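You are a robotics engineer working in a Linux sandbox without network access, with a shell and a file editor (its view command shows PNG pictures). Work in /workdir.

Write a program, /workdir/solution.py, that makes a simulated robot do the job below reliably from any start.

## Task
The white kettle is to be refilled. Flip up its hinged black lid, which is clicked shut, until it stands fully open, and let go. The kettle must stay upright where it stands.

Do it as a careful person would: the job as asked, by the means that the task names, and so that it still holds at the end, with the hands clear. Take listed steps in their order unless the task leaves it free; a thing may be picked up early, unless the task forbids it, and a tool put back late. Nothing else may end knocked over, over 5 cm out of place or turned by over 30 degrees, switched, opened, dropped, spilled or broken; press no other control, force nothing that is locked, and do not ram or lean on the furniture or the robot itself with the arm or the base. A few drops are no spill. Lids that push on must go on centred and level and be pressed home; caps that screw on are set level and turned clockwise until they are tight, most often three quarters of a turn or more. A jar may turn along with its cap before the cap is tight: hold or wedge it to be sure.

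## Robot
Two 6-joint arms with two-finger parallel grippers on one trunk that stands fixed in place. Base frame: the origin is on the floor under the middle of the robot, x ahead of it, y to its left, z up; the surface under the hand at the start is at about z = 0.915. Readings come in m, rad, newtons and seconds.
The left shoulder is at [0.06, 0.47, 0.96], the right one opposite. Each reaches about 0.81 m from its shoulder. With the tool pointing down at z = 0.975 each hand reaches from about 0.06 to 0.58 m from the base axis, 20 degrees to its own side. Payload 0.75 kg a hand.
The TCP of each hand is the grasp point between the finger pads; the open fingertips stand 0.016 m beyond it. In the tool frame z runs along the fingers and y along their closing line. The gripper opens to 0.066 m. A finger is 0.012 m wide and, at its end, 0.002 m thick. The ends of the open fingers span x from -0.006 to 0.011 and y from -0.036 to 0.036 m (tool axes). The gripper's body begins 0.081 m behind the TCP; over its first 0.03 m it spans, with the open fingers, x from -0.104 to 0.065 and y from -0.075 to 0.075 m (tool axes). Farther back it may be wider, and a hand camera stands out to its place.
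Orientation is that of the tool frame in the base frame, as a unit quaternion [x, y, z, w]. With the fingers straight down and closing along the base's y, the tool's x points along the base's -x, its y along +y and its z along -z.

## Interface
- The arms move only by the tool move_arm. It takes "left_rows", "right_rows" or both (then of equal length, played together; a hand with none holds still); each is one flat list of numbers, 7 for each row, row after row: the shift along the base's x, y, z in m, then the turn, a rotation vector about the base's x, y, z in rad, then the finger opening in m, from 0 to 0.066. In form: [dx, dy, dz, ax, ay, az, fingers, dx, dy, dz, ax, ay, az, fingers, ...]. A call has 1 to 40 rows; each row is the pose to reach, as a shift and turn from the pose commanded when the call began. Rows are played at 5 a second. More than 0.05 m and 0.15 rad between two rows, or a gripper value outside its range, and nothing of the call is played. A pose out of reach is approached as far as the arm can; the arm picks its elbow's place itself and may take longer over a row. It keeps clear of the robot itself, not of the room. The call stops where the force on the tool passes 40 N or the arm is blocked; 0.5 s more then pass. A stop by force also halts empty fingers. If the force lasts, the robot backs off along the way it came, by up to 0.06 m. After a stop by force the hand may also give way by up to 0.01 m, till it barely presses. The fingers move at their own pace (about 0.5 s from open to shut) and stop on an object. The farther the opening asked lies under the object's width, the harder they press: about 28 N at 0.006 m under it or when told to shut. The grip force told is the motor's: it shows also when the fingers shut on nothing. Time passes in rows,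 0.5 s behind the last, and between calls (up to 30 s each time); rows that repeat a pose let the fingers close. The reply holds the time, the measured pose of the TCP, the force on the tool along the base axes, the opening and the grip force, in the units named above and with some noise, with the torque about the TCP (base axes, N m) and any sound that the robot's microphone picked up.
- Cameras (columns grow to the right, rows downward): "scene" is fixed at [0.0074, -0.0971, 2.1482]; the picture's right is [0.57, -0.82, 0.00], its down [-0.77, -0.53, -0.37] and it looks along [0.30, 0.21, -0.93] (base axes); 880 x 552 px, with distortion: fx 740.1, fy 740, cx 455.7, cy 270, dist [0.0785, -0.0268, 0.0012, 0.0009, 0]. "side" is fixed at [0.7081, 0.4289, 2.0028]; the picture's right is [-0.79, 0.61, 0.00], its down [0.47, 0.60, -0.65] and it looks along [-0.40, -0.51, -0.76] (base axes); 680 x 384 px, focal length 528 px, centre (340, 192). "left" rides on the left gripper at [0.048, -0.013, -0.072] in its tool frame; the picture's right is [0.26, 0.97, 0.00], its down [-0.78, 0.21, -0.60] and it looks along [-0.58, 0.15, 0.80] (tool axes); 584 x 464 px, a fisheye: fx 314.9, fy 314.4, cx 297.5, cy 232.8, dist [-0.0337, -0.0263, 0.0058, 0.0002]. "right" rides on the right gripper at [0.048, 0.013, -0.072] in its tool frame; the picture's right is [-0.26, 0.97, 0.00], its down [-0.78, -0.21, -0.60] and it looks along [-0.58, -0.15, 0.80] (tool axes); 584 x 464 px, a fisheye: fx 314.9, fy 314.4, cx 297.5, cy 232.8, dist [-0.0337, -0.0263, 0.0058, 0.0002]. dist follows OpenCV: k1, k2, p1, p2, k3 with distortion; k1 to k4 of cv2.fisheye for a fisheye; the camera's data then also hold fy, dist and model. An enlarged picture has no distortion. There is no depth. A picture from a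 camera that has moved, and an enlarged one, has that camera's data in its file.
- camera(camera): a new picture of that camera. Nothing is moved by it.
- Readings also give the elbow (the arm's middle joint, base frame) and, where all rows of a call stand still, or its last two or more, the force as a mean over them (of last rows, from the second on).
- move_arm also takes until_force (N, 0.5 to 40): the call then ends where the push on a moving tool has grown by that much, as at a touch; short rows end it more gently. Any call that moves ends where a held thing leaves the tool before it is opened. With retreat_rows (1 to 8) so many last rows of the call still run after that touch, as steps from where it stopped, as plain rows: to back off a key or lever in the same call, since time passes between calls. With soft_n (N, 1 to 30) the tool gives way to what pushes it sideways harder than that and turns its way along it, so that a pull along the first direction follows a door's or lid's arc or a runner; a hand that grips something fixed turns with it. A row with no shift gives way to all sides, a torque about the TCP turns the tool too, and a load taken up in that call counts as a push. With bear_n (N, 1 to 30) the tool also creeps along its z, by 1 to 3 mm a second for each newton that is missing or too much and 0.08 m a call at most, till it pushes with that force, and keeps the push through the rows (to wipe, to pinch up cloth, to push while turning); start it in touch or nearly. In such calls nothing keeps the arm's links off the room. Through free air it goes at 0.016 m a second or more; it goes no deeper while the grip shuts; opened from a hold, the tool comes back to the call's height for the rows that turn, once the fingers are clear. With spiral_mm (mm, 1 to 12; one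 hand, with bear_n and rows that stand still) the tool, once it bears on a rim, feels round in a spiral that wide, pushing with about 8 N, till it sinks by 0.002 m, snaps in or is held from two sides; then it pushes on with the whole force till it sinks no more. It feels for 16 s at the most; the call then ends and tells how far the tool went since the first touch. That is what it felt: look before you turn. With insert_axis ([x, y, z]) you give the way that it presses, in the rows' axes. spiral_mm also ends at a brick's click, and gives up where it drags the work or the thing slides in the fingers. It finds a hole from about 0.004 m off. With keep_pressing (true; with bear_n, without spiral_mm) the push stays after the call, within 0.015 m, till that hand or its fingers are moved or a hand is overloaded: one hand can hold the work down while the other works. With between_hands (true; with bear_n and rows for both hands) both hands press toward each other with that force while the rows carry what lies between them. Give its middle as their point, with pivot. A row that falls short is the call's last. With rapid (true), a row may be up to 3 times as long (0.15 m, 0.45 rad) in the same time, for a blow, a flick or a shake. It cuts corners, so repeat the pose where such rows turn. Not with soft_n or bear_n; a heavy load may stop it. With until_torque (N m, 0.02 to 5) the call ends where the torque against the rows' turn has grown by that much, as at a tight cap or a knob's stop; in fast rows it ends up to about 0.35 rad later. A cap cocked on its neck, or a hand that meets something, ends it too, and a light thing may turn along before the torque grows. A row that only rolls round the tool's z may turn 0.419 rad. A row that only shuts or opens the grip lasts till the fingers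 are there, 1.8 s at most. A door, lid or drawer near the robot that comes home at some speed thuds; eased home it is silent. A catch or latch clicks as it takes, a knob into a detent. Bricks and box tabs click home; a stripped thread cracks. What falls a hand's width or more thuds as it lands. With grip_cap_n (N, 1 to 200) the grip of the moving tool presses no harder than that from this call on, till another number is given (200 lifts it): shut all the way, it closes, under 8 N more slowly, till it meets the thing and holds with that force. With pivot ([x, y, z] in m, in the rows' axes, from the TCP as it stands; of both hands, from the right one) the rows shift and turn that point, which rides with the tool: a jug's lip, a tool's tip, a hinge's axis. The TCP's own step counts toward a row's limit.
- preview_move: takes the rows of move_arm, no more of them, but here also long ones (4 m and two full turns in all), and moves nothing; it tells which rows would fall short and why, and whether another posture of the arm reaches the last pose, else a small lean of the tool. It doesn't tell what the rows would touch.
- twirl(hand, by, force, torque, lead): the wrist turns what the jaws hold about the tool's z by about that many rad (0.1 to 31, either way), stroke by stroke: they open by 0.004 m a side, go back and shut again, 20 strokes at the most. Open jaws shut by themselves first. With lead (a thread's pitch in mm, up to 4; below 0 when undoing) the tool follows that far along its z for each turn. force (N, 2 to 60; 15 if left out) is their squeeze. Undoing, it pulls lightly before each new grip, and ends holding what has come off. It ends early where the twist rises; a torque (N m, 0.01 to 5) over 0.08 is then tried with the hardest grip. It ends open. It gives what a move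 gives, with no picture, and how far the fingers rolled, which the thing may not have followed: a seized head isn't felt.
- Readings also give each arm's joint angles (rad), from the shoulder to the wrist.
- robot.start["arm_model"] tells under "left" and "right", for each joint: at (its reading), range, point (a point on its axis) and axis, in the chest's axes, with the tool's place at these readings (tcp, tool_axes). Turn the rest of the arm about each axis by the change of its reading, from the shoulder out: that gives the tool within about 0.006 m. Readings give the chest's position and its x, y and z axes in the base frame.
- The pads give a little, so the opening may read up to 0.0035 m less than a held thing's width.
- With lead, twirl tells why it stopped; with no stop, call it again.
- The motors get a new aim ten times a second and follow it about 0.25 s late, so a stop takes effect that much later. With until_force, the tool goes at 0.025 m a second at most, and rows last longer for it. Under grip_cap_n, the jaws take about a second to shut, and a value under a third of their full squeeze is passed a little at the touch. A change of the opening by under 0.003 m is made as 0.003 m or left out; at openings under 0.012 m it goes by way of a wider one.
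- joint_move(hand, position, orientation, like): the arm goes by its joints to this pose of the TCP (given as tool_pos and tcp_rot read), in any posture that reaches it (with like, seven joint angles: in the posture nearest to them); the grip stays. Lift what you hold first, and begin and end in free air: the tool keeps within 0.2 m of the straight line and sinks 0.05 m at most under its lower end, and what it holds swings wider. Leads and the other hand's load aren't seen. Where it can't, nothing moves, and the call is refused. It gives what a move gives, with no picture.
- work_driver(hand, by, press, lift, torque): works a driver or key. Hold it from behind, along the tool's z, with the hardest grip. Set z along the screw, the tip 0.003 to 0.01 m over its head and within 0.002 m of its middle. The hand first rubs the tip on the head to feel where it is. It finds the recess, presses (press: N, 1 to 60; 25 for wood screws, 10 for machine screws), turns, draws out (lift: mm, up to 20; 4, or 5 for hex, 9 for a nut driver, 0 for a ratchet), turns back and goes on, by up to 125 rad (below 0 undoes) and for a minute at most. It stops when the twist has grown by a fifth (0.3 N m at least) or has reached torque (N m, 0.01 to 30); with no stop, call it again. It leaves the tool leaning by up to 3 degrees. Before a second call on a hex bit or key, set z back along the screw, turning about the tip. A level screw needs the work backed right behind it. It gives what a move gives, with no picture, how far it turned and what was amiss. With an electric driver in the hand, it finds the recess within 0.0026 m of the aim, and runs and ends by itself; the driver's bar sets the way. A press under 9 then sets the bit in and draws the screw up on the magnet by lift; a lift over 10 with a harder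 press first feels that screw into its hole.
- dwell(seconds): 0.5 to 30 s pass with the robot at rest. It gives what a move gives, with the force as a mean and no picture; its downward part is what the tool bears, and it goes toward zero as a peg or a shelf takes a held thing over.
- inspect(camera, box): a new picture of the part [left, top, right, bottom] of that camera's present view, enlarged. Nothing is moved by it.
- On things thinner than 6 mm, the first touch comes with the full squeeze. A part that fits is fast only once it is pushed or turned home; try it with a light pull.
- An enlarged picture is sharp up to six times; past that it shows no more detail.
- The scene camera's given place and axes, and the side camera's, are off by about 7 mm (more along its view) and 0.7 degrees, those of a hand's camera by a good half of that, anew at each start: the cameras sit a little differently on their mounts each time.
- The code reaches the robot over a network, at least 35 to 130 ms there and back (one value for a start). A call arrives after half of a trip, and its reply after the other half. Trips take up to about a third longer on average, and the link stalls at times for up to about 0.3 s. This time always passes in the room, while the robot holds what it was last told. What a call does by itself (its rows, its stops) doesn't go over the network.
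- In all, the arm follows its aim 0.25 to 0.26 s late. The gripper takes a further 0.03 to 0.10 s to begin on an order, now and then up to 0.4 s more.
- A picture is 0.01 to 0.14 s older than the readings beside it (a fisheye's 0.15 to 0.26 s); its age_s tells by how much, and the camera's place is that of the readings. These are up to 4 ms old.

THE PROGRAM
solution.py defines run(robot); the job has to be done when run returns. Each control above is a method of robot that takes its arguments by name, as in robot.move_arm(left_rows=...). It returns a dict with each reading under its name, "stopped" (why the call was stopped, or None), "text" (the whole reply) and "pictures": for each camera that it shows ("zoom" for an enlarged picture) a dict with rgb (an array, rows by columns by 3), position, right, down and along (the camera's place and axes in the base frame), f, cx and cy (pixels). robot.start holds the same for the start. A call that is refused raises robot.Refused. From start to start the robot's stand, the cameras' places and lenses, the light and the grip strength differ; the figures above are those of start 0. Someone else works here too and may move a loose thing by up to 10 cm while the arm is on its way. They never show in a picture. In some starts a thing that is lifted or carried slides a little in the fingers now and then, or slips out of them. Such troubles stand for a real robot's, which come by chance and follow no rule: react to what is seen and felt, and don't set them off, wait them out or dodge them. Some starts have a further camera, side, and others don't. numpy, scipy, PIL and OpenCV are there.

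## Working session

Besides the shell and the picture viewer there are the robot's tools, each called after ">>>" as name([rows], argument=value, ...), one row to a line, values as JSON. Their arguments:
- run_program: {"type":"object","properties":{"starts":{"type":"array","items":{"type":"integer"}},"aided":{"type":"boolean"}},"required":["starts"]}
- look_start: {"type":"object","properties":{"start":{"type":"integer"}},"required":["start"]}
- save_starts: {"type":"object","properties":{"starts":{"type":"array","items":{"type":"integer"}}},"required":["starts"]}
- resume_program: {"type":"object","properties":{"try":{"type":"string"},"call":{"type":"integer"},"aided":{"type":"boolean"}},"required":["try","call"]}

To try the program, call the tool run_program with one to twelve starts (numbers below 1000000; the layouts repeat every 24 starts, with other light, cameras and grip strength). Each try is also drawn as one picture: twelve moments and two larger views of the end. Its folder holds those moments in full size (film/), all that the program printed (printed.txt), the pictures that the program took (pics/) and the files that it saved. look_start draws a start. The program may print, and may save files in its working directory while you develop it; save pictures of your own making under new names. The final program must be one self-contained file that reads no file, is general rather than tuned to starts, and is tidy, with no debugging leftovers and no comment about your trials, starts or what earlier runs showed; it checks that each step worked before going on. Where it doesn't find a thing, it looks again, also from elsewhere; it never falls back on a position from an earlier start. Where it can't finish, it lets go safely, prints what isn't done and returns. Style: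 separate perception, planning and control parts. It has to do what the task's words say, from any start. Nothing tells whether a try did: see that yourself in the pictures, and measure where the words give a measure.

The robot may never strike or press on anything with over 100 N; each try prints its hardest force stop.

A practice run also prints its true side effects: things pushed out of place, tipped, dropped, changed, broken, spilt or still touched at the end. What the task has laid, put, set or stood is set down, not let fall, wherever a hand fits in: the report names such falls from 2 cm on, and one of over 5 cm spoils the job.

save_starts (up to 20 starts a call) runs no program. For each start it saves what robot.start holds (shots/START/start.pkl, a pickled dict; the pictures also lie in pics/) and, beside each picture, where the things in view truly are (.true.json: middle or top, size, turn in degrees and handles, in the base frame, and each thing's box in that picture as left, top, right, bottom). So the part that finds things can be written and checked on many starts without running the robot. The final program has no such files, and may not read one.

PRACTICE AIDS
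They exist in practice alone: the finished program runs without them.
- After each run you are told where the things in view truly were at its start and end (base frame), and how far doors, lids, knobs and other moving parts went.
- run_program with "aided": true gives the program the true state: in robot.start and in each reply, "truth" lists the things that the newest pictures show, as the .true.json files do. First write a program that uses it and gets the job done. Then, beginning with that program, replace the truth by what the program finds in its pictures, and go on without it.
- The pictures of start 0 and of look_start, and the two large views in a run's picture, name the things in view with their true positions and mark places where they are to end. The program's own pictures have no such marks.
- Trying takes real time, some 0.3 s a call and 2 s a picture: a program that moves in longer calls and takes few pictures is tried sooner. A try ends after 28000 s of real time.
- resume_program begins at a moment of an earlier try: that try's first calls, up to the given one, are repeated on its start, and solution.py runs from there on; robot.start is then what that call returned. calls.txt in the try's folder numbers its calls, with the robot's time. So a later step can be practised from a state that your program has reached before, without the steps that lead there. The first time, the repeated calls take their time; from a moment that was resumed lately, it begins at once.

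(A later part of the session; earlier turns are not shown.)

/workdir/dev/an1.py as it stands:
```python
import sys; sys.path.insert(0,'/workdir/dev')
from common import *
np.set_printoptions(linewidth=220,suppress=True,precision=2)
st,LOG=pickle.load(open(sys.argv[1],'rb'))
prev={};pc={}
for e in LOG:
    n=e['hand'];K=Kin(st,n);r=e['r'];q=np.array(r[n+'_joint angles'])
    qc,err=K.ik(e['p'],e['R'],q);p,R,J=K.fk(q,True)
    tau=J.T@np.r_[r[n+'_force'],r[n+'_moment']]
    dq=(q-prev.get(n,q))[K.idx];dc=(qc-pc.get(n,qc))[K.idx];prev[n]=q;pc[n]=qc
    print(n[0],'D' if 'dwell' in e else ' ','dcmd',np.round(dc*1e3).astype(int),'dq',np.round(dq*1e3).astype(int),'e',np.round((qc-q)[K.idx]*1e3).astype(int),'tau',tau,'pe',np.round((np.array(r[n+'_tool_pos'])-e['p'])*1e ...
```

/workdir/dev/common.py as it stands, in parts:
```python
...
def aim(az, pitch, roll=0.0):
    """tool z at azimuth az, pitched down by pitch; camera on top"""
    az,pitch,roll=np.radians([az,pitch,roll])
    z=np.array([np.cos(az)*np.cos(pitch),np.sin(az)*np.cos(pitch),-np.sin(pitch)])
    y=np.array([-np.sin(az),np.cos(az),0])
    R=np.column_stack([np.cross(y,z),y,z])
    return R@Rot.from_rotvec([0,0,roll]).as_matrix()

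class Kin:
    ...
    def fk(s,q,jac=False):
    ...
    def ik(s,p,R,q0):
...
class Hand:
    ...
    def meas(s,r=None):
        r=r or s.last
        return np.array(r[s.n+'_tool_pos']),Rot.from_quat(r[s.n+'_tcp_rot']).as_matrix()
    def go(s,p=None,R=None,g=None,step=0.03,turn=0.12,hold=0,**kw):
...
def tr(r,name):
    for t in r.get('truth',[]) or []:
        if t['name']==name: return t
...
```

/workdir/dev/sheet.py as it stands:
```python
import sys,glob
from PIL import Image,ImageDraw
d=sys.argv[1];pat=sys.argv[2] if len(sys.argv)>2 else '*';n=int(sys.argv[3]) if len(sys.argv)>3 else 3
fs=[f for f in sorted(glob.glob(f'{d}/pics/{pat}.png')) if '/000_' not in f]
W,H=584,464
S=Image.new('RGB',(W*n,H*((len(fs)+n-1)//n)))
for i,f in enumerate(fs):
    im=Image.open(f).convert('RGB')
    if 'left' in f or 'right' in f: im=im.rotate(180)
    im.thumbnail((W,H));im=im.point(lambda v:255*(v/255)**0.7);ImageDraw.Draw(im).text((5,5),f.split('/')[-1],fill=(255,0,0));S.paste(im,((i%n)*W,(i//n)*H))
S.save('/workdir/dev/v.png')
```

View /workdir/dev/v.png

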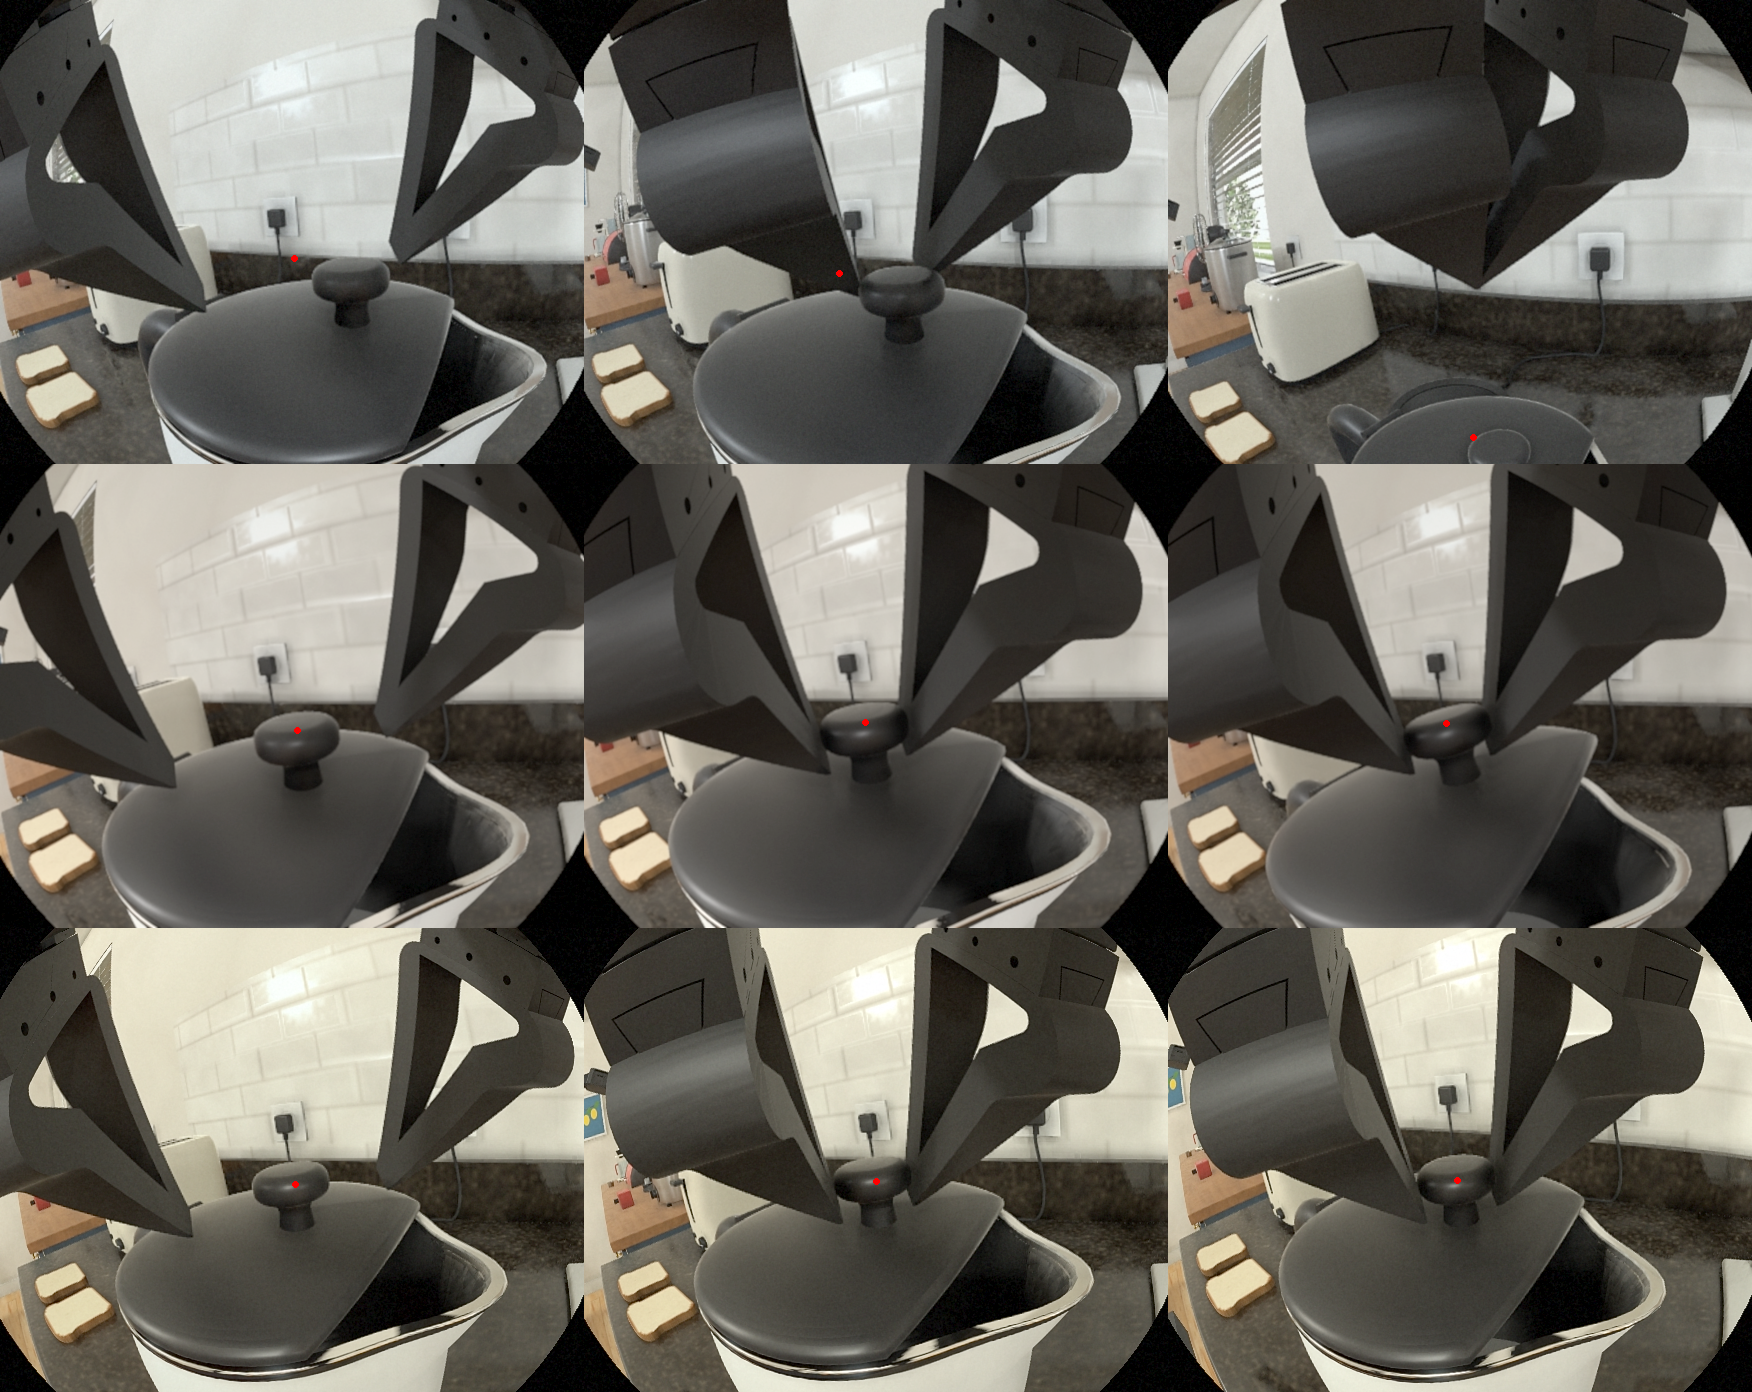

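```bash
cd /workdir; python3 dev/an1.py runs/005_start3/log.pkl | cut -c1-130 | awk 'NR%2==0' | head -40; cat >> dev/common.py <<'E'

LO=np.array([-4,-27,0,-17,-5,0,-5])*1e-3
HI=np.array([4,4,0,-2,5,7,5])*1e-3
class Arm(Hand):
    def __init__(s,robot,name):
        super().__init__(robot,name);s.K=Kin(robot.start,name);s.target=(s.p,s.R)
    def q(s): return np.array(s.last[s.n+'_joint angles'])
    def follow(s,poses,g=None,hold=1,**kw):
        g=s.g if g is None else g
        q=s.q();fp,fR=s.K.fk(q);mp,mR=s.meas();dp=fp-mp
        off=s.K.ik(s.p+dp,s.R,q)[0]-q;off=np.clip(off,LO,HI)
        rows=[];cmds=[]
        for p,R in poses:
            qn,e=s.K.ik(p+dp,R,q)
            if e>0.002: print('unreachable',p,e)
            d=qn-q;off=np.clip(off+d*8,LO,HI);q=qn
            cp,cR=s.K.fk(q+off);cmds.append((cp-dp,cR))
        cmds+=[cmds[-1]]*hold
        for cp,cR in cmds: rows+=list(cp-s.p)+list(Rot.from_matrix(cR@s.R.T).as_rotvec())+[g]
        s.last=s.robot.move_arm(**{s.n+'_rows':[float(x) for x in rows]},**kw)
        s.p,s.R,s.g=cmds[-1][0],cmds[-1][1],g;s.target=poses[-1]
        if s.last['stopped']: s.p,s.R=s.meas()
        LOG.append(dict(hand=s.n,p=s.p,R=s.R,g=g,r=s.last,target=poses[-1]))
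        return s.last
    def to(s,p,R=None,g=None,step=0.02,turn=0.08,**kw):
        p0,R0=s.meas();R=s.target[1] if R is None else R;p=np.array(p,float)
        w=Rot.from_matrix(R@R0.T).as_rotvec();n=max(1,int(np.ceil(max(np.linalg.norm(p-p0)/step,np.linalg.norm(w)/turn))))
        return s.follow([(p0+(p-p0)*k/n,Rot.from_rotvec(w*k/n).as_matrix()@R0) for k in range(1,n+1)],g,**kw)
def show(tag,H,r=None):
    r=r or H.last;p,R=H.meas(r);l=tr(r,'kettle lid');k=tr(r,'kettle');tp,tR=getattr(H,'target',(H.p,H.R))
    snd=[x for x in r['text'].split('\n') if 'sound' in x or 'heard' in x or 'click' in x]
    print(tag,'t',r['t'],'cerr',np.round((p-H.p)*1e3,1),'err',np.round((p-tp)*1e3,1),np.round(np.degrees(Rot.from_matrix(R@tR.T).as_rotvec()),1),'F',r[H.n+'_force'],'w',r[H.n+'_grip_width'],r[H.n+'_grasp_force'],
      'lid',l and (l['now'],l['pivot']),'k',k and (k['centre'],k['yaw'],k['tilt']),(r['stopped'] or '')[:70],snd)
def rx(a): return Rot.from_rotvec([-np.radians(a),0,0]).as_matrix()
def dump(robot,log):
    st={k:v for k,v in robot.start.items() if k!='pictures'}
    pickle.dump((st,LOG),open('log.pkl','wb'));pickle.dump(log,open('pics.pkl','wb'))
E
cat > dev/x5.py <<'E'
def run(robot):
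    H=Arm(robot,'left');lid=tr(robot.start,'kettle lid')
    k=np.array(lid['handles'][0]);pv=np.array(lid['pivot']);log=[]
    H.to([0.3,0.35,1.25],aim(0,80))
    az=-62;R0=aim(az,34)
    H.to(k+[-0.05,0.07,0.07],R0);show('pre',H)
    log.append(robot.camera(camera='left'))
    H.to(k-R0[:,2]*0.03+[0,0,0.01],R0,step=0.015);show('near',H)
    log.append(robot.camera(camera='left'))
    g0=k-R0[:,2]*0.003+[0,0,0.002]
    H.to(g0,step=0.008);show('at',H)
    H.to(g0,step=0.008);show('at',H)
    log.append(robot.camera(camera='left'))
    H.go(g=0.0,hold=5,grip_cap_n=20);show('grip',H)
    log.append(robot.camera(camera='left'))
    g0=H.meas()[0];pv=pv+(g0-k)
    p0=H.p
    for z in range(10,65,4):
        r=H.go(p0+[0,0,z*1e-3],step=0.003);show('z%d'%z,H)
        l=tr(r,'kettle lid')
        if l and l['now']>3: print(r['text']);break
    else:
        H.to(g0,step=0.004);H.go(g=0.05,hold=3);dump(robot,log);return
    for a in range(int(l['now'])+5,84,4):
        H.to(pv+rx(a)@(g0-pv),rx(a)@aim(az,34+a*0.6),step=0.003);show('a%d'%a,H)
        if a%12<4: log.append(robot.camera(camera='left'))
    H.go(g=0.04,hold=3);show('open',H)
    H.last=robot.dwell(seconds=2);show('dwell',H)
    log.append(robot.camera(camera='left'))
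    dump(robot,log)
E
cat dev/common.py dev/x5.py > solution.py
```

```text
l   dcmd [ 281  248  114  149 -992 -543] dq [ 285  253  119  143 -989 -529] e [  0   2 -19   5   3  -6] tau [-0.08  2.85  6.27 -0.
l D dcmd [0 0 0 0 0 0] dq [ 0  0  6  3 -5  2] e [-2 -1 -6 -1  7  3] tau [ 0.22 -2.64 -2.83  0.04 -0.89 -0.09] pe [-0. -1. -2.] 0.4
l   dcmd [  -5  109 -164   53   23   76] dq [  -1  112 -170   45   26   75] e [ -5   2 -20   5  14   5] tau [ 1.41  2.98  6.84  0.
l   dcmd [  22  166 -386  -83  326   27] dq [  25  126 -358  -82  307   27] e [  3   8 -31  -6  23   6] tau [-0.94  3.12  6.54 -0.
l D dcmd [0 0 0 0 0 0] dq [ 0 -2  5  1 -3 -2] e [ -5 -26  -7   3   5  -4] tau [ 0.04 -1.27 -5.59  0.05 -3.68 -0.02] pe [  3.  -6. 
l   dcmd [  79   43   18 -141  -54  105] dq [  70   14    4 -126  -45   93] e [  6   2  -3 -12   1  14] tau [-0.87 -2.7  -2.52 -0.
l   dcmd [  77   71  -37 -195  -65  100] dq [  67   38  -14 -178  -59   82] e [  5   5 -21 -13   3  13] tau [-0.39  2.66  6.2  -0.
l D dcmd [0 0 0 0 0 0] dq [2 0 0 0 0 0] e [ 1 -3  0 -2 -1  7] tau [-0.46 -1.59 -1.44 -0.11 -0.32  0.01] pe [ 0. -0. -3.] 0.9
l   dcmd [ -8 -25  14 -48  28  75] dq [-10 -23   0 -37  35  68] e [ -5 -30  -3  -2   7   4] tau [ 0.6   1.05 -1.76  0.26 -2.02  0.
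l   dcmd [-301 -183  389  664 -113 -853] dq [-297 -152  364  663 -110 -853] e [ -5 -26   3   5   7  -4] tau [-1.46  0.24 -4.03  0.
l D dcmd [0 0 0 0 0 0] dq [ 2 -2  0 -4  0  1] e [  3 -23 -12  -7   1   7] tau [-0.87  1.49 -0.33 -0.15 -0.57  0.01] pe [  4.  -2. 
l   dcmd [-22 -55 -47 -21 141 -32] dq [-26 -24 -40 -14 150 -31] e [  2 -29 -12  -7  -3   3] tau [ 0.55  3.36  3.2  -0.76  0.47  0.
l   dcmd [ -57  -41   57  204  110 -155] dq [ -51  -16   59  199   96 -148] e [ -3 -23  -5  -5  14   1] tau [-1.31  0.56 -3.64  0.
l D dcmd [0 0 0 0 0 0] dq [ 0  2 -4 -4  0  0] e [  4   3 -15  -6   1  10] tau [ 1.08  1.45  4.59 -0.9   2.9   0.03] pe [-1.  1. -4
l   dcmd [-15  21  77  47 -78  -8] dq [ -8   0  59  42 -70  -2] e [-1 -1  3 -5 -4  3] tau [ 0.09 -2.59 -3.18  0.7  -0.69 -0.08] pe
l   dcmd [ 22  -7 -34 -29  29 -14] dq [ 16   4 -38 -28  35  -2] e [  4  -6 -16  -8   7   2] tau [ 1.19  1.37  4.44 -0.74  2.28  0.
l D dcmd [0 0 0 0 0 0] dq [ 0 -2  1  0 -2  0] e [  8 -23  -4 -16  -4  16] tau [-1.86  0.13 -3.7   0.37 -2.33  0.08] pe [  4.  -1. 
l   dcmd [ -36  105 -146  122   25  -63] dq [ -27  106 -145  108   22  -50] e [ -3   2 -17   3   4  -2] tau [ 2.36  0.83  4.66 -0.
l   dcmd [  38  -63 -481 -808 1102 1385] dq [  44  -96 -471 -815 1098 1389] e [-7  6 -7  0  8  2] tau [-0.06  0.99  4.38  0.29  2.
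r   dcmd [ 281  248  114  150 -992 -543] dq [ 281  253  106  139 -981 -530] e [  0   5 -15  10  -1 -10] tau [-0.19  1.43  4.42 -0.
r D dcmd [0 0 0 0 0 0] dq [-2  0  1  0 -1  0] e [ -4 -16  -8   5   6  -1] tau [ 0.19 -1.32 -4.1   0.02 -2.31 -0.07] pe [  2.   4. 
r   dcmd [-33 -31 106 -22 -70  51] dq [-26   1  90 -22 -63  52] e [ -6 -28  -4   4   5  -3] tau [ 0.09 -0.9  -5.84  0.29 -3.88  0.
r   dcmd [ -61  -74   40   58  -22 -146] dq [ -54  -67   21   54  -14 -143] e [ -6 -29  -2   5   4  -7] tau [ 0.21 -1.57 -6.    0.
r D dcmd [0 0 0 0 0 0] dq [ 0  1 -2  0  0  0] e [  1   6 -24  -2  14   4] tau [-0.91  2.29  5.56 -0.36  3.41 -0.01] pe [-1. -0. -5
r   dcmd [   6 -147  341   -2 -285   71] dq [   3 -112  316    3 -270   57] e [  3 -31   2  -2  -1   9] tau [-0.14 -0.79 -5.75 -0.
r   dcmd [  54 -115  210  -68 -119  -43] dq [  42  -82  186  -47 -108  -47] e [  5 -28  -4 -11   5   2] tau [-0.94 -1.64 -6.22 -0.
r D dcmd [0 0 0 0 0 0] dq [ 0  0 -3  0  0  0] e [  1   6 -21  -1  14   3] tau [-0.28  2.25  5.68 -0.3   3.51  0.04] pe [-1. -0. -5
r   dcmd [  51  102 -227  -27  180   88] dq [  49   65 -199  -26  161   93] e [  4   7 -29  -5  18   2] tau [-0.47  3.74  7.42 -0.
r   dcmd [-315 -162  315  662  -40 -860] dq [-316 -163  307  656  -46 -857] e [ -5 -26   1   7  10  -4] tau [-1.16 -0.28 -4.89  0.
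r D dcmd [0 0 0 0 0 0] dq [ 0  2 -4 -2  2  0] e [  5   3 -22 -14  10  13] tau [ 0.85  0.85  4.45 -0.63  2.61  0.08] pe [-0. -1. -5
r   dcmd [  56  -64   52 -174  -56  140] dq [  51  -65   53 -169  -49  134] e [  4 -29   0 -10  -1   9] tau [-1.57  0.46 -3.48  0.
r   dcmd [-70  23 -76 110  61 -66] dq [-69  19 -65 113  54 -70] e [ -4   6 -26   0  12   4] tau [ 2.18  0.94  5.04 -1.16  3.06 -0.
r D dcmd [0 0 0 0 0 0] dq [ 2 -2  2 -5  0  5] e [  3 -22  -9 -13   5  11] tau [-0.86  1.86  0.11 -0.16 -1.04  0.06] pe [  5.   2. 
r   dcmd [ 14  12  41 148 -64 -76] dq [ 12  -2  40 134 -56 -63] e [  4 -14   0  -1  -4  -1] tau [-1.84 -1.08 -4.1   0.49 -2.16 -0.
r   dcmd [  74  -77  -35 -187  -20  211] dq [  63  -43  -34 -167  -17  197] e [  8 -27 -22 -22   2  17] tau [-0.65  3.66  3.33 -0.
r D dcmd [0 0 0 0 0 0] dq [ 0  0 -2  0  1  0] e [  2   5 -20 -10  11   5] tau [ 1.21  1.53  4.65 -0.57  2.57  0.03] pe [-1. -1. -4
r   dcmd [ -58  -12   99  110  -80 -168] dq [ -52  -12   99  108  -80 -171] e [ -1 -27  -1  -6  -1   9] tau [-0.93 -0.02 -4.6   0.
r   dcmd [  44 -109 -425 -793 1049 1416] dq [  60 -106 -449 -815 1058 1427] e [-9  3 -3  4  3  3] tau [-0.14  1.07  4.5   0.23  2.
```

>>> run_program(starts=[2], aided=true)

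```text
start 2: the program ran to its end; ended at 62 s after 42 calls; force stops 0; side effects: none; picture: runs/007_start2/film.png
truly, at the start (base frame, m): kettle lid middle [0.439, -0.017, 1.114], turned to -0.0 degrees (shut 0.0, open 82.0); slice of bread middle [0.371, 0.5, 0.922]; slice of bread middle [0.371, 0.36, 0.922]; toaster browning dial middle [0.521, 0.47, 0.953], turned to 100.0 degrees (shut 0.0, open 250.0); dispenser tap middle [0.555, -0.65, 1.114], turned to 0.0 degrees (shut 0.0, open 50.0); toaster cancel button middle [0.525, 0.53, 0.953], slid to -0.0 (shut 0.0, open 0.002); cereal dispenser knob middle [0.551, -0.3, 1.067], turned to -0.0 degrees (shut 0.0, open 360.0); toaster lever middle [0.631, 0.5, 1.041], slid to -0.0 (shut 0.0, open 0.076); toaster middle [0.662, 0.5, 1.01], turned -90.0 degrees; cereal dispenser middle [0.64, -0.3, 1.1], turned -90.0 degrees; iced tea dispenser middle [0.658, -0.65, 1.079], turned -90.0 degrees; dispenser lid middle [0.68, -0.65, 1.258], turned 90.0 degrees
truly, at the end (base frame, m): kettle lid middle [0.44, 0.034, 1.171], turned to 81.8 degrees (shut 0.0, open 82.0); kettle middle [0.442, 0.012, 1.013], turned 92.0 degrees; kettle switch middle [0.537, 0.04, 0.937], turned to 0.0 degrees (shut 0.0, open 14.0); dispenser tap middle [0.555, -0.65, 1.114], turned to 0.0 degrees (shut 0.0, open 50.0); cereal dispenser knob middle [0.551, -0.3, 1.067], turned to -0.0 degrees (shut 0.0, open 360.0); kettle base middle [0.63, 0.138, 0.926], turned -90.0 degrees; slice of bread middle [0.371, 0.36, 0.922]; cereal dispenser middle [0.64, -0.3, 1.1], turned -90.0 degrees; iced tea dispenser middle [0.658, -0.65, 1.079], turned -90.0 degrees; dispenser lid middle [0.68, -0.65, 1.258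], turned 90.0 degrees
truly, parts that move: kettle lid turns from 0 (shut) to 82 (open) degrees: -0 at the start, -0 to 81.8 on the way, 81.8 at the end; toaster browning dial turns from 0 (shut) to 250 (open) degrees: 100 at the start, 100 to 100 on the way, 100 at the end; dispenser tap turns from 0 (shut) to 50 (open) degrees: 0 at the start, 0 to 0 on the way, 0 at the end; toaster cancel button slides from 0 (shut) to 2 (open) mm: -0 at the start, -0 to -0 on the way, -0 at the end; cereal dispenser knob turns from 0 (shut) to 360 (open) degrees: -0 at the start, -0 to -0 on the way, -0 at the end; toaster lever slides from 0 (shut) to 76 (open) mm: -0 at the start, -0 to -0 on the way, -0 at the end; kettle switch turns from 0 (shut) to 14 (open) degrees: -0 at the start, -0 to -0 on the way, 0 at the end
[-0.   0.9 -0.1] F [15.9, -17.7, 4.8] w 0.0229 17.7 lid (34.8, [0.438, 0.038, 1.114]) k ([0.44, 0.008, 1.013], 93.0, 0)  []
a41 t 37.2 cerr [  4.   -9.8 -24.8] err [-0.2 -4.6 -8.2] [ 0.2  0.8 -0. ] F [16.0, -17.4, 4.1] w 0.0229 17.6 lid (38.9, [0.438, 0.038, 1.114]) k ([0.44, 0.008, 1.013], 93.0, 0)  []
a45 t 39.2 cerr [  3.9  -8.4 -24.5] err [-0.5 -3.2 -7.9] [ 0.1  0.8 -0.2] F [9.2, -11.1, 0.8] w 0.0229 17.8 lid (44.2, [0.438, 0.038, 1.114]) k ([0.44, 0.008, 1.013], 93.0, 0)  []
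a49 t 41.0 cerr [  3.9 -10.1 -25.8] err [-0.6 -5.  -9.2] [ 0.3  0.5 -0.3] F [14.4, -15.6, 3.9] w 0.0229 18.1 lid (46.9, [0.438, 0.038, 1.114]) k ([0.44, 0.008, 1.013], 93.0, 0)  []
a53 t 43.2 cerr [  4.1  -9.9 -26.5] err [-0.6 -4.8 -9.9] [ 0.4  0.7 -0.3] F [14.8, -15.1, 2.5] w 0.0229 18.2 lid (51.1, [0.438, 0.038, 1.114]) k ([0.44, 0.008, 1.013], 93.0, 0)  []
a57 t 45.2 cerr [  3.9  -9.7 -27. ] err [ -0.9  -4.7 -10.4] [ 0.3  0.8 -0.4] F [10.6, -12.2, -0.5] w 0.0229 17.7 lid (55.2, [0.438, 0.038, 1.114]) k ([0.44, 0.008, 1.013], 93.0, 0)  []
a61 t 47.2 cerr [  3.9 -10.1 -27.5] err [ -1.   -5.2 -11. ] [ 0.4  0.8 -0.7] F [10.3, -12.4, -0.8] w 0.0229 18.0 lid (59.2, [0.438, 0.038, 1.114]) k ([0.44, 0.008, 1.013], 93.0, 0)  []
a65 t 49.4 cerr [  3.6 -10.6 -27.9] err [ -1.4  -5.7 -11.5] [ 0.7  0.7 -0.7] F [14.8, -14.5, 0.3] w 0.0229 17.5 lid (63.0, [0.438, 0.038, 1.114]) k ([0.44, 0.008, 1.013], 93.0, 0)  []
a69 t 51.4 cerr [  3.4 -10.7 -28.1] err [ -1.7  -5.9 -11.8] [ 0.7  0.7 -0.4] F [13.1, -12.6, -1.3] w 0.0229 17.7 lid (67.0, [0.438, 0.038, 1.114]) k ([0.44, 0.008, 1.013], 93.0, 0)  []
a73 t 53.5 cerr [  3.4  -9.7 -28.4] err [ -1.7  -4.9 -12. ] [ 1.1  0.5 -0.5] F [12.4, -12.1, -0.7] w 0.0229 18.0 lid (71.9, [0.438, 0.038, 1.114]) k ([0.44, 0.008, 1.013], 93.0, 0)  []
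a77 t 55.6 cerr [  3.8  -8.3 -28.6] err [ -1.3  -3.5 -12.4] [ 1.3  0.2 -0.3] F [7.8, -8.9, -3.7] w 0.0229 17.3 lid (75.9, [0.44, 0.039, 1.114]) k ([0.441, 0.009, 1.013], 92.0, 0)  []
a81 t 57.5 cerr [  4.7  -6.5 -28. ] err [ -0.5  -1.8 -11.8] [ 1.6 -0.1 -0.1] F [4.8, -6.5, -4.2] w 0.0229 17.9 lid (80.0, [0.441, 0.041, 1.115]) k ([0.442, 0.012, 1.013], 92.0, 0)  []
open t 59.6 cerr [  5.   -6.2 -28.5] err [ -0.2  -1.5 -12.3] [ 1.6 -0.1 -0.1] F [0.4, 0.2, 0.4] w 0.04 0.1 lid (81.8, [0.441, 0.042, 1.114]) k ([0.442, 0.012, 1.013], 92.0, 0)  []
dwell t 62.2 cerr [  5.   -6.3 -28.4] err [ -0.2  -1.6 -12.2] [ 1.6 -0.1 -0.1] F [0.4, -0.1, 0.1] w 0.04 0.1 lid (81.8, [0.441, 0.042, 1.114]) k ([0.442, 0.012, 1.013], 92.0, 0)  []
```

```bash
cd /workdir; d=$(ls -d runs/* | tail -1); grep -E "^[a-z0-9]+ t " $d/printed.txt; python3 dev/sheet.py $d '*' 4
```

```text
pre t 6.7 cerr [ 0.1  2.5 -4.3] err [-1.1 -0.6  1.4] [-0.3 -0.3 -0.2] F [-8.1, 9.2, -4.6] w 0.066 0.0 lid (-0.0, [0.44, 0.042, 1.114]) k ([0.44, 0.011, 1.013], 90.0, 0)  []
near t 8.8 cerr [-0.9  1.5 -6.6] err [-2.1 -1.8 -1.1] [-0.3 -0.1 -0.5] F [-11.3, 14.0, -7.9] w 0.066 0.1 lid (-0.0, [0.44, 0.042, 1.114]) k ([0.44, 0.011, 1.013], 90.0, 0)  []
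at t 10.6 cerr [-1.4  1.3 -6.5] err [-1.6 -1.3 -1.4] [-0.3 -0.2  0.1] F [-9.6, 13.6, -6.0] w 0.066 0.0 lid (-0.0, [0.44, 0.042, 1.114]) k ([0.44, 0.011, 1.013], 90.0, 0)  []
at t 11.6 cerr [-2.8  0.3 -6. ] err [-0.7  0.4 -1.6] [-0.1 -0.   0.1] F [-14.8, 13.9, -8.2] w 0.066 0.0 lid (-0.0, [0.44, 0.042, 1.114]) k ([0.44, 0.011, 1.013], 90.0, 0)  []
grip t 15.0 cerr [-6.1 -3.  -6. ] err [-4.  -2.9 -1.6] [-0.4  0.3 -0.5] F [-9.5, 9.3, -0.2] w 0.0229 17.7 lid (-0.0, [0.44, 0.041, 1.114]) k ([0.441, 0.011, 1.013], 91.0, 0)  []
z10 t 16.5 cerr [ -5.7  -3.2 -15.6] err [-3.6 -3.1 -1.2] [ 0.8  0.9 -0.6] F [-19.3, 19.4, -10.8] w 0.0229 17.3 lid (0.1, [0.44, 0.041, 1.114]) k ([0.441, 0.011, 1.013], 91.0, 0)  []
z14 t 17.5 cerr [ -4.4  -4.1 -19.3] err [-2.3 -4.  -0.9] [ 1.   1.1 -0.5] F [-18.4, 18.4, -12.8] w 0.0229 17.5 lid (0.1, [0.441, 0.04, 1.114]) k ([0.441, 0.01, 1.013], 92.0, 0)  []
z18 t 18.6 cerr [ -3.8  -4.  -23.1] err [-1.7 -3.9 -0.7] [ 1.5  1.3 -0.4] F [-20.2, 19.7, -15.1] w 0.0229 17.5 lid (0.2, [0.441, 0.04, 1.114]) k ([0.441, 0.01, 1.013], 92.0, 0)  []
z22 t 19.6 cerr [ -3.   -5.  -21.3] err [-0.9 -4.9  5.1] [ 1.1  1.3 -0.3] F [-12.4, 10.9, -10.5] w 0.0232 18.4 lid (4.5, [0.44, 0.038, 1.114]) k ([0.441, 0.008, 1.013], 93.0, 0)  []
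a9 t 21.0 cerr [  2.6  -7.9 -24.7] err [ 0.6 -2.8 -6.7] [ 0.3 -0.4 -0.2] F [17.5, -20.9, 7.9] w 0.0229 17.8 lid (2.9, [0.438, 0.041, 1.114]) k ([0.44, 0.009, 1.014], 93.0, 1)  []
a13 t 22.8 cerr [  2.3 -10.  -27.1] err [ -0.6  -4.6 -10.3] [ 0.7 -0.1 -0.4] F [11.9, -16.1, 2.2] w 0.0229 17.5 lid (4.5, [0.438, 0.04, 1.114]) k ([0.44, 0.008, 1.014], 93.0, 1)  []
a17 t 25.0 cerr [  2.  -11.5 -28.7] err [ -1.1  -6.1 -11.9] [ 0.6  0.8 -0.2] F [15.6, -20.3, 4.6] w 0.0229 17.7 lid (8.0, [0.438, 0.04, 1.114]) k ([0.439, 0.008, 1.014], 92.0, 1)  []
a21 t 27.2 cerr [  2.4 -11.1 -27.6] err [ -0.9  -5.7 -10.8] [ 0.4  0.8 -0.1] F [13.7, -16.7, 2.0] w 0.0229 17.9 lid (13.1, [0.438, 0.04, 1.114]) k ([0.439, 0.008, 1.014], 92.0, 1)  []
a25 t 29.3 cerr [  1.7 -10.6 -26.9] err [ -1.8  -5.2 -10.1] [ 0.4  0.8 -0.3] F [17.1, -19.9, 5.6] w 0.0229 17.6 lid (17.8, [0.437, 0.04, 1.114]) k ([0.439, 0.008, 1.014], 92.0, 1)  []
a29 t 31.4 cerr [  2.4 -10.3 -25.4] err [-1.3 -5.  -8.7] [ 0.   1.  -0.1] F [7.0, -10.4, -1.6] w 0.0229 17.8 lid (24.1, [0.438, 0.039, 1.114]) k ([0.439, 0.008, 1.013], 92.0, 1)  []
a33 t 33.4 cerr [  3.5  -9.5 -23.9] err [-0.4 -4.2 -7.2] [-0.3  1.1  0.2] F [14.8, -16.3, 5.2] w 0.0229 17.7 lid (30.8, [0.438, 0.038, 1.114]) k ([0.44, 0.008, 1.013], 92.0, 0)  []
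a37 t 35.3 cerr [  4.   -9.8 -24.5] err [-0.1 -4.5 -7.8] [-0.   0.9 -0.1] F [15.9, -17.7, 4.8] w 0.0229 17.7 lid (34.8, [0.438, 0.038, 1.114]) k ([0.44, 0.008, 1.013], 93.0, 0)  []
a41 t 37.2 cerr [  4.   -9.8 -24.8] err [-0.2 -4.6 -8.2] [ 0.2  0.8 -0. ] F [16.0, -17.4, 4.1] w 0.0229 17.6 lid (38.9, [0.438, 0.038, 1.114]) k ([0.44, 0.008, 1.013], 93.0, 0)  []
a45 t 39.2 cerr [  3.9  -8.4 -24.5] err [-0.5 -3.2 -7.9] [ 0.1  0.8 -0.2] F [9.2, -11.1, 0.8] w 0.0229 17.8 lid (44.2, [0.438, 0.038, 1.114]) k ([0.44, 0.008, 1.013], 93.0, 0)  []
a49 t 41.0 cerr [  3.9 -10.1 -25.8] err [-0.6 -5.  -9.2] [ 0.3  0.5 -0.3] F [14.4, -15.6, 3.9] w 0.0229 18.1 lid (46.9, [0.438, 0.038, 1.114]) k ([0.44, 0.008, 1.013], 93.0, 0)  []
a53 t 43.2 cerr [  4.1  -9.9 -26.5] err [-0.6 -4.8 -9.9] [ 0.4  0.7 -0.3] F [14.8, -15.1, 2.5] w 0.0229 18.2 lid (51.1, [0.438, 0.038, 1.114]) k ([0.44, 0.008, 1.013], 93.0, 0)  []
a57 t 45.2 cerr [  3.9  -9.7 -27. ] err [ -0.9  -4.7 -10.4] [ 0.3  0.8 -0.4] F [10.6, -12.2, -0.5] w 0.0229 17.7 lid (55.2, [0.438, 0.038, 1.114]) k ([0.44, 0.008, 1.013], 93.0, 0)  []
a61 t 47.2 cerr [  3.9 -10.1 -27.5] err [ -1.   -5.2 -11. ] [ 0.4  0.8 -0.7] F [10.3, -12.4, -0.8] w 0.0229 18.0 lid (59.2, [0.438, 0.038, 1.114]) k ([0.44, 0.008, 1.013], 93.0, 0)  []
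a65 t 49.4 cerr [  3.6 -10.6 -27.9] err [ -1.4  -5.7 -11.5] [ 0.7  0.7 -0.7] F [14.8, -14.5, 0.3] w 0.0229 17.5 lid (63.0, [0.438, 0.038, 1.114]) k ([0.44, 0.008, 1.013], 93.0, 0)  []
a69 t 51.4 cerr [  3.4 -10.7 -28.1] err [ -1.7  -5.9 -11.8] [ 0.7  0.7 -0.4] F [13.1, -12.6, -1.3] w 0.0229 17.7 lid (67.0, [0.438, 0.038, 1.114]) k ([0.44, 0.008, 1.013], 93.0, 0)  []
a73 t 53.5 cerr [  3.4  -9.7 -28.4] err [ -1.7  -4.9 -12. ] [ 1.1  0.5 -0.5] F [12.4, -12.1, -0.7] w 0.0229 18.0 lid (71.9, [0.438, 0.038, 1.114]) k ([0.44, 0.008, 1.013], 93.0, 0)  []
a77 t 55.6 cerr [  3.8  -8.3 -28.6] err [ -1.3  -3.5 -12.4] [ 1.3  0.2 -0.3] F [7.8, -8.9, -3.7] w 0.0229 17.3 lid (75.9, [0.44, 0.039, 1.114]) k ([0.441, 0.009, 1.013], 92.0, 0)  []
a81 t 57.5 cerr [  4.7  -6.5 -28. ] err [ -0.5  -1.8 -11.8] [ 1.6 -0.1 -0.1] F [4.8, -6.5, -4.2] w 0.0229 17.9 lid (80.0, [0.441, 0.041, 1.115]) k ([0.442, 0.012, 1.013], 92.0, 0)  []
open t 59.6 cerr [  5.   -6.2 -28.5] err [ -0.2  -1.5 -12.3] [ 1.6 -0.1 -0.1] F [0.4, 0.2, 0.4] w 0.04 0.1 lid (81.8, [0.441, 0.042, 1.114]) k ([0.442, 0.012, 1.013], 92.0, 0)  []
dwell t 62.2 cerr [  5.   -6.3 -28.4] err [ -0.2  -1.6 -12.2] [ 1.6 -0.1 -0.1] F [0.4, -0.1, 0.1] w 0.04 0.1 lid (81.8, [0.441, 0.042, 1.114]) k ([0.442, 0.012, 1.013], 92.0, 0)  []
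```

View /workdir/dev/v.png

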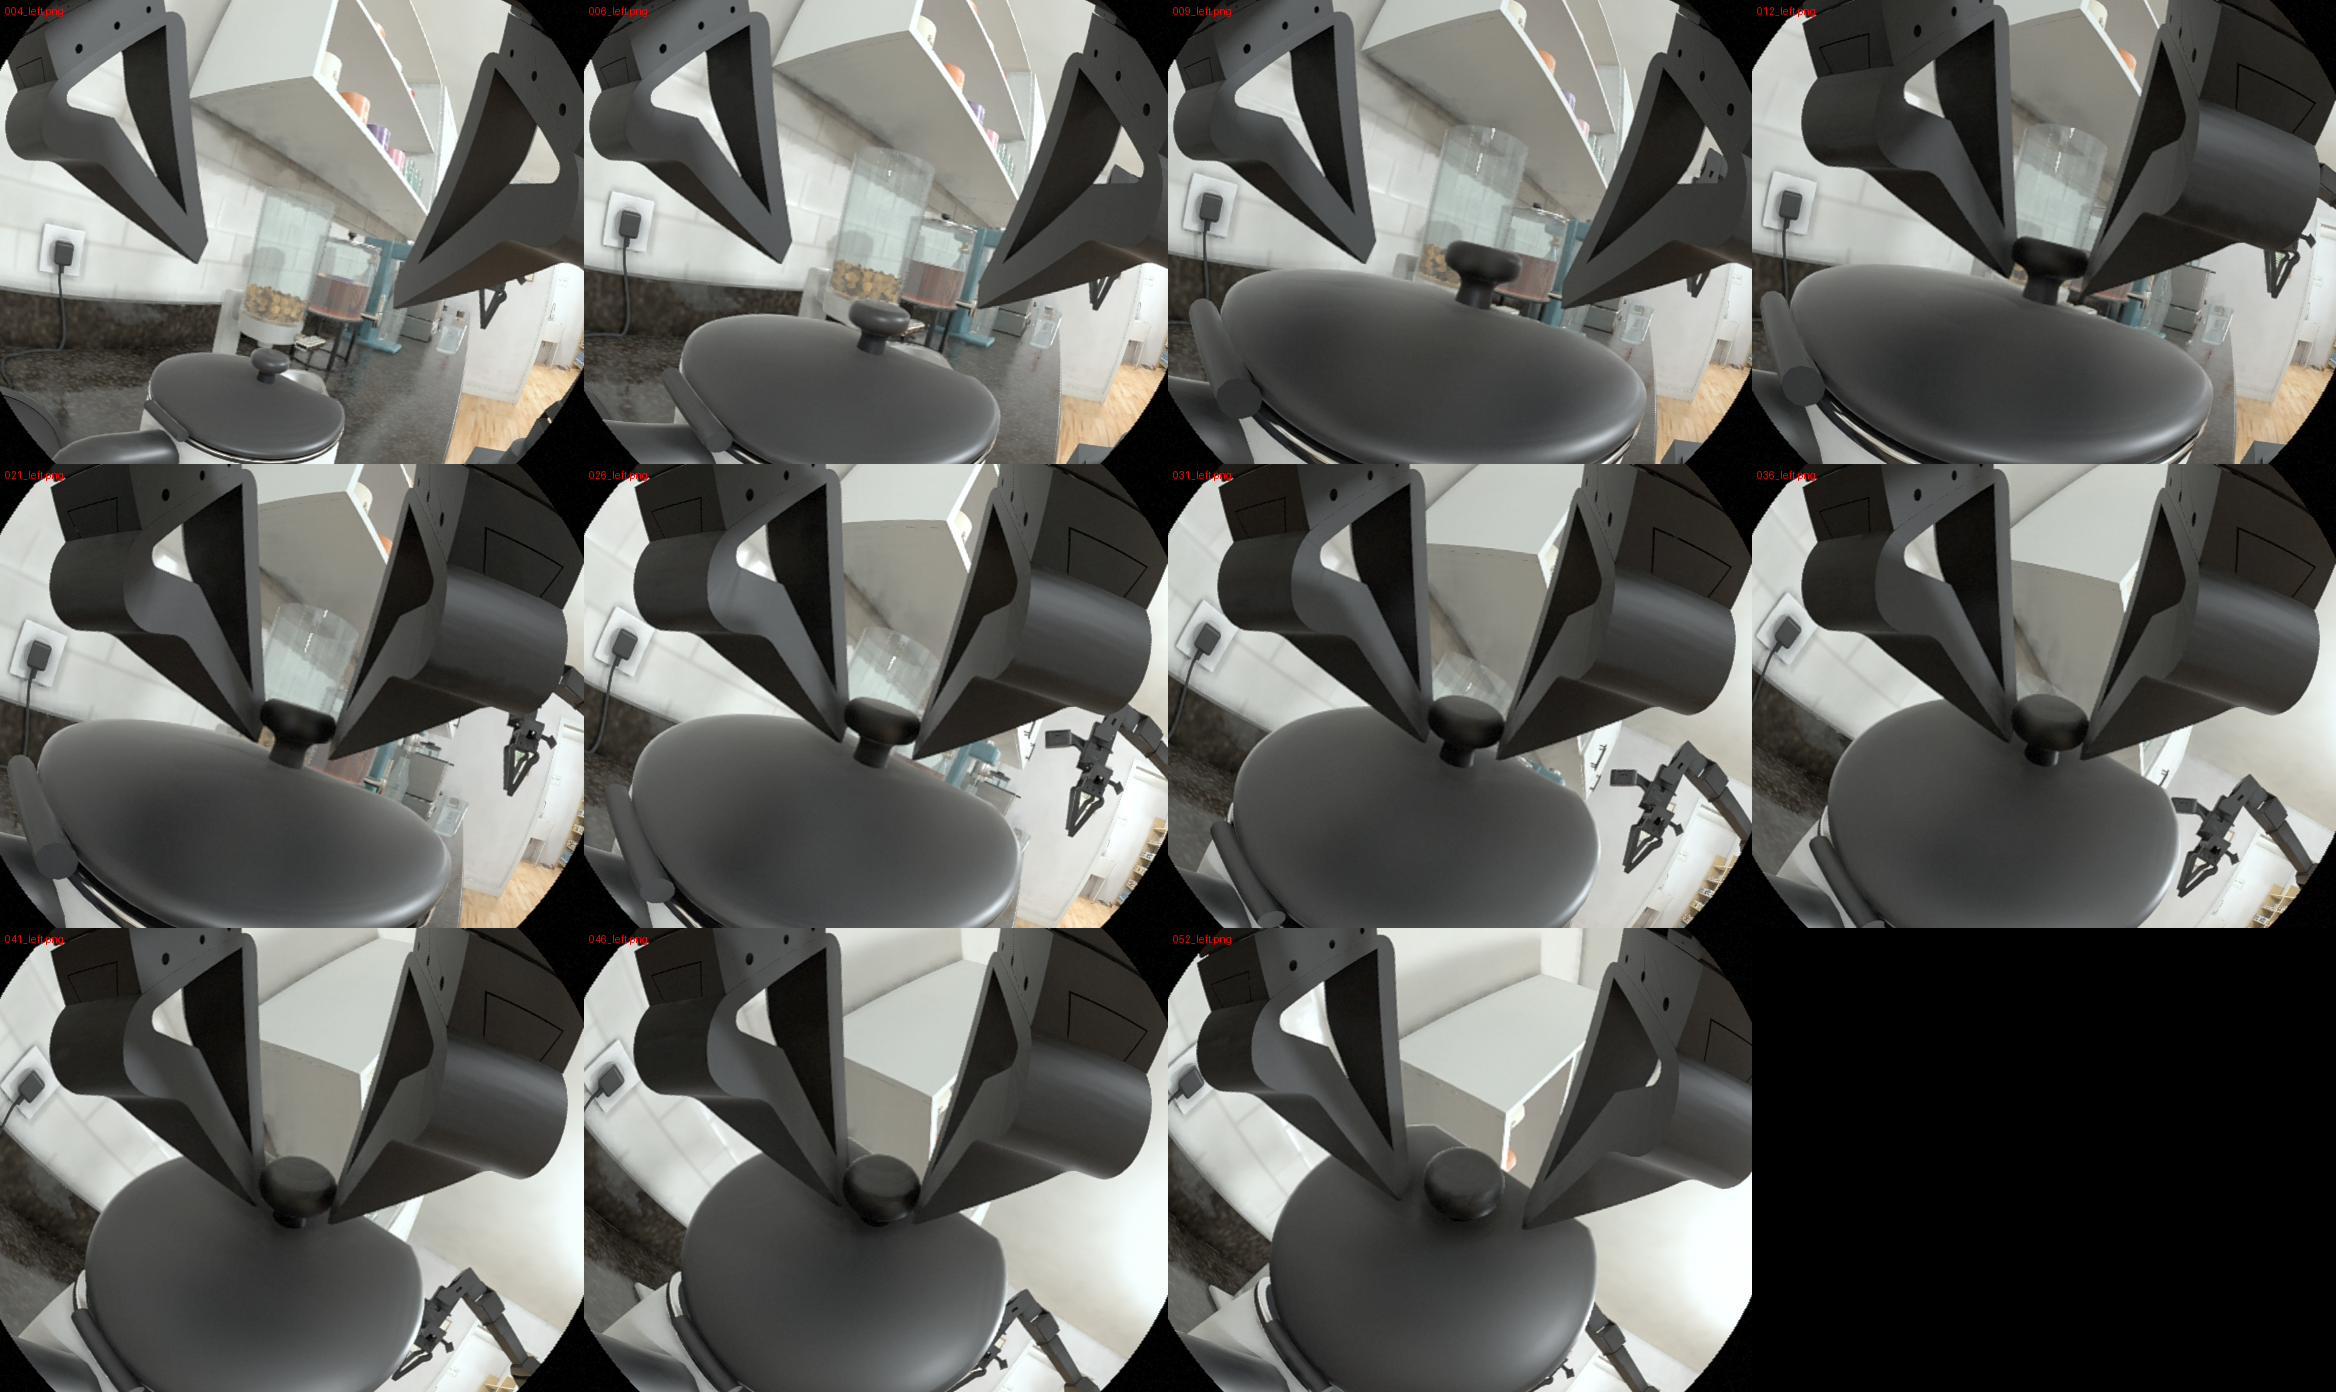

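```bash
cd /workdir; cat runs/007_start2/calls.txt | tr '\n' ';'; cat > dev/x6.py <<'E'
def run(robot):
    print('before',tr(robot.start,'kettle lid'), list(robot.start))
    r=robot.move_arm(left_rows=[0,0,0,0,0,0,0.04]*3)
    print(tr(r,'kettle lid')['now'])
    r=robot.move_arm(left_rows=[-0.005,0.005,0.005,0,0,0,0.04, -0.01,0.015,0.015,0,0,0,0.04])
    print(tr(r,'kettle lid')['now'])
    r=robot.dwell(seconds=3)
    print(tr(r,'kettle lid')['now'])
E
cat dev/common.py dev/x6.py > solution.py
```

```text
1 2.4 s move_arm;2 6.7 s move_arm;3 6.8 s camera;4 8.8 s move_arm;5 9.0 s camera;6 10.6 s move_arm;7 11.6 s move_arm;8 11.8 s camera;9 15.0 s move_arm;10 15.1 s camera;11 16.5 s move_arm;12 17.5 s move_arm;13 18.6 s move_arm;14 19.6 s move_arm;15 21.0 s move_arm;16 22.8 s move_arm;17 23.0 s camera;18 25.0 s move_arm;19 27.2 s move_arm;20 29.3 s move_arm;21 29.4 s camera;22 31.4 s move_arm;23 33.4 s move_arm;24 35.3 s move_arm;25 35.4 s camera;26 37.2 s move_arm;27 39.2 s move_arm;28 41.0 s move_arm;29 41.1 s camera;30 43.2 s move_arm;31 45.2 s move_arm;32 47.2 s move_arm;33 47.3 s camera;34 49.4 s move_arm;35 51.4 s move_arm;36 53.5 s move_arm;37 53.6 s camera;38 55.6 s move_arm;39 57.5 s move_arm;40 59.6 s move_arm;41 62.2 s dwell;42 62.4 s camera;
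```

>>> resume_program(try="runs/007_start2", call=24, aided=true)

```text
start 2: the program ran to its end; ended at 41 s after 3 calls; force stops 0; side effects: none; picture: runs/008_start2/film.png
truly, at the start (base frame, m): kettle lid middle [0.439, -0.017, 1.114], turned to -0.0 degrees (shut 0.0, open 82.0); slice of bread middle [0.371, 0.5, 0.922]; slice of bread middle [0.371, 0.36, 0.922]; toaster browning dial middle [0.521, 0.47, 0.953], turned to 100.0 degrees (shut 0.0, open 250.0); dispenser tap middle [0.555, -0.65, 1.114], turned to 0.0 degrees (shut 0.0, open 50.0); toaster cancel button middle [0.525, 0.53, 0.953], slid to -0.0 (shut 0.0, open 0.002); cereal dispenser knob middle [0.551, -0.3, 1.067], turned to -0.0 degrees (shut 0.0, open 360.0); toaster lever middle [0.631, 0.5, 1.041], slid to -0.0 (shut 0.0, open 0.076); toaster middle [0.662, 0.5, 1.01], turned -90.0 degrees; cereal dispenser middle [0.64, -0.3, 1.1], turned -90.0 degrees; iced tea dispenser middle [0.658, -0.65, 1.079], turned -90.0 degrees; dispenser lid middle [0.68, -0.65, 1.258], turned 90.0 degrees
truly, at the end (base frame, m): kettle lid middle [0.441, -0.02, 1.117], turned to 2.8 degrees (shut 0.0, open 82.0); kettle middle [0.44, 0.008, 1.013], turned 93.0 degrees; kettle switch middle [0.535, 0.036, 0.937], turned to 0.0 degrees (shut 0.0, open 14.0); dispenser tap middle [0.555, -0.65, 1.114], turned to 0.0 degrees (shut 0.0, open 50.0); cereal dispenser knob middle [0.551, -0.3, 1.067], turned to -0.0 degrees (shut 0.0, open 360.0); kettle base middle [0.63, 0.138, 0.926], turned -90.0 degrees; cereal dispenser middle [0.64, -0.3, 1.1], turned -90.0 degrees; iced tea dispenser middle [0.658, -0.65, 1.079], turned -90.0 degrees; dispenser lid middle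 [0.68, -0.65, 1.258], turned 90.0 degrees; slice of bread middle [0.371, 0.36, 0.922]
truly, parts that move: kettle lid turns from 0 (shut) to 82 (open) degrees: -0 at the start, -0 to 34.8 on the way, 2.8 at the end; toaster browning dial turns from 0 (shut) to 250 (open) degrees: 100 at the start, 100 to 100 on the way, 100 at the end; dispenser tap turns from 0 (shut) to 50 (open) degrees: 0 at the start, 0 to 0 on the way, 0 at the end; toaster cancel button slides from 0 (shut) to 2 (open) mm: -0 at the start, -0 to -0 on the way, -0 at the end; cereal dispenser knob turns from 0 (shut) to 360 (open) degrees: -0 at the start, -0 to -0 on the way, -0 at the end; toaster lever slides from 0 (shut) to 76 (open) mm: -0 at the start, -0 to -0 on the way, -0 at the end; kettle switch turns from 0 (shut) to 14 (open) degrees: -0 at the start, -0 to -0 on the way, 0 at the end
before {'name': 'kettle lid', 'centre': [0.44, -0.01, 1.147], 'handles': [[0.441, -0.01, 1.176]], 'moves': 'turns', 'axis': [-1.0, -0.05, 0.0], 'pivot': [0.438, 0.038, 1.114], 'now': 34.8, 'shut_open': [0.0, 82.0]} ['stopped', 'text', 't', 'left_tool_pos', 'left_tcp_rot', 'left_force', 'left_moment', 'left_grip_width', 'left_grasp_force', 'left_joint angles', 'left_elbow', 'right_tool_pos', 'right_tcp_rot', 'right_force', 'right_moment', 'right_grip_width', 'right_grasp_force', 'right_joint angles', 'right_elbow', "left joints allow a turn about the tool's z of", 'chest position', 'chest axes', 'truth', 'pictures', 'arm_model']
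2.8
2.8
2.8
```

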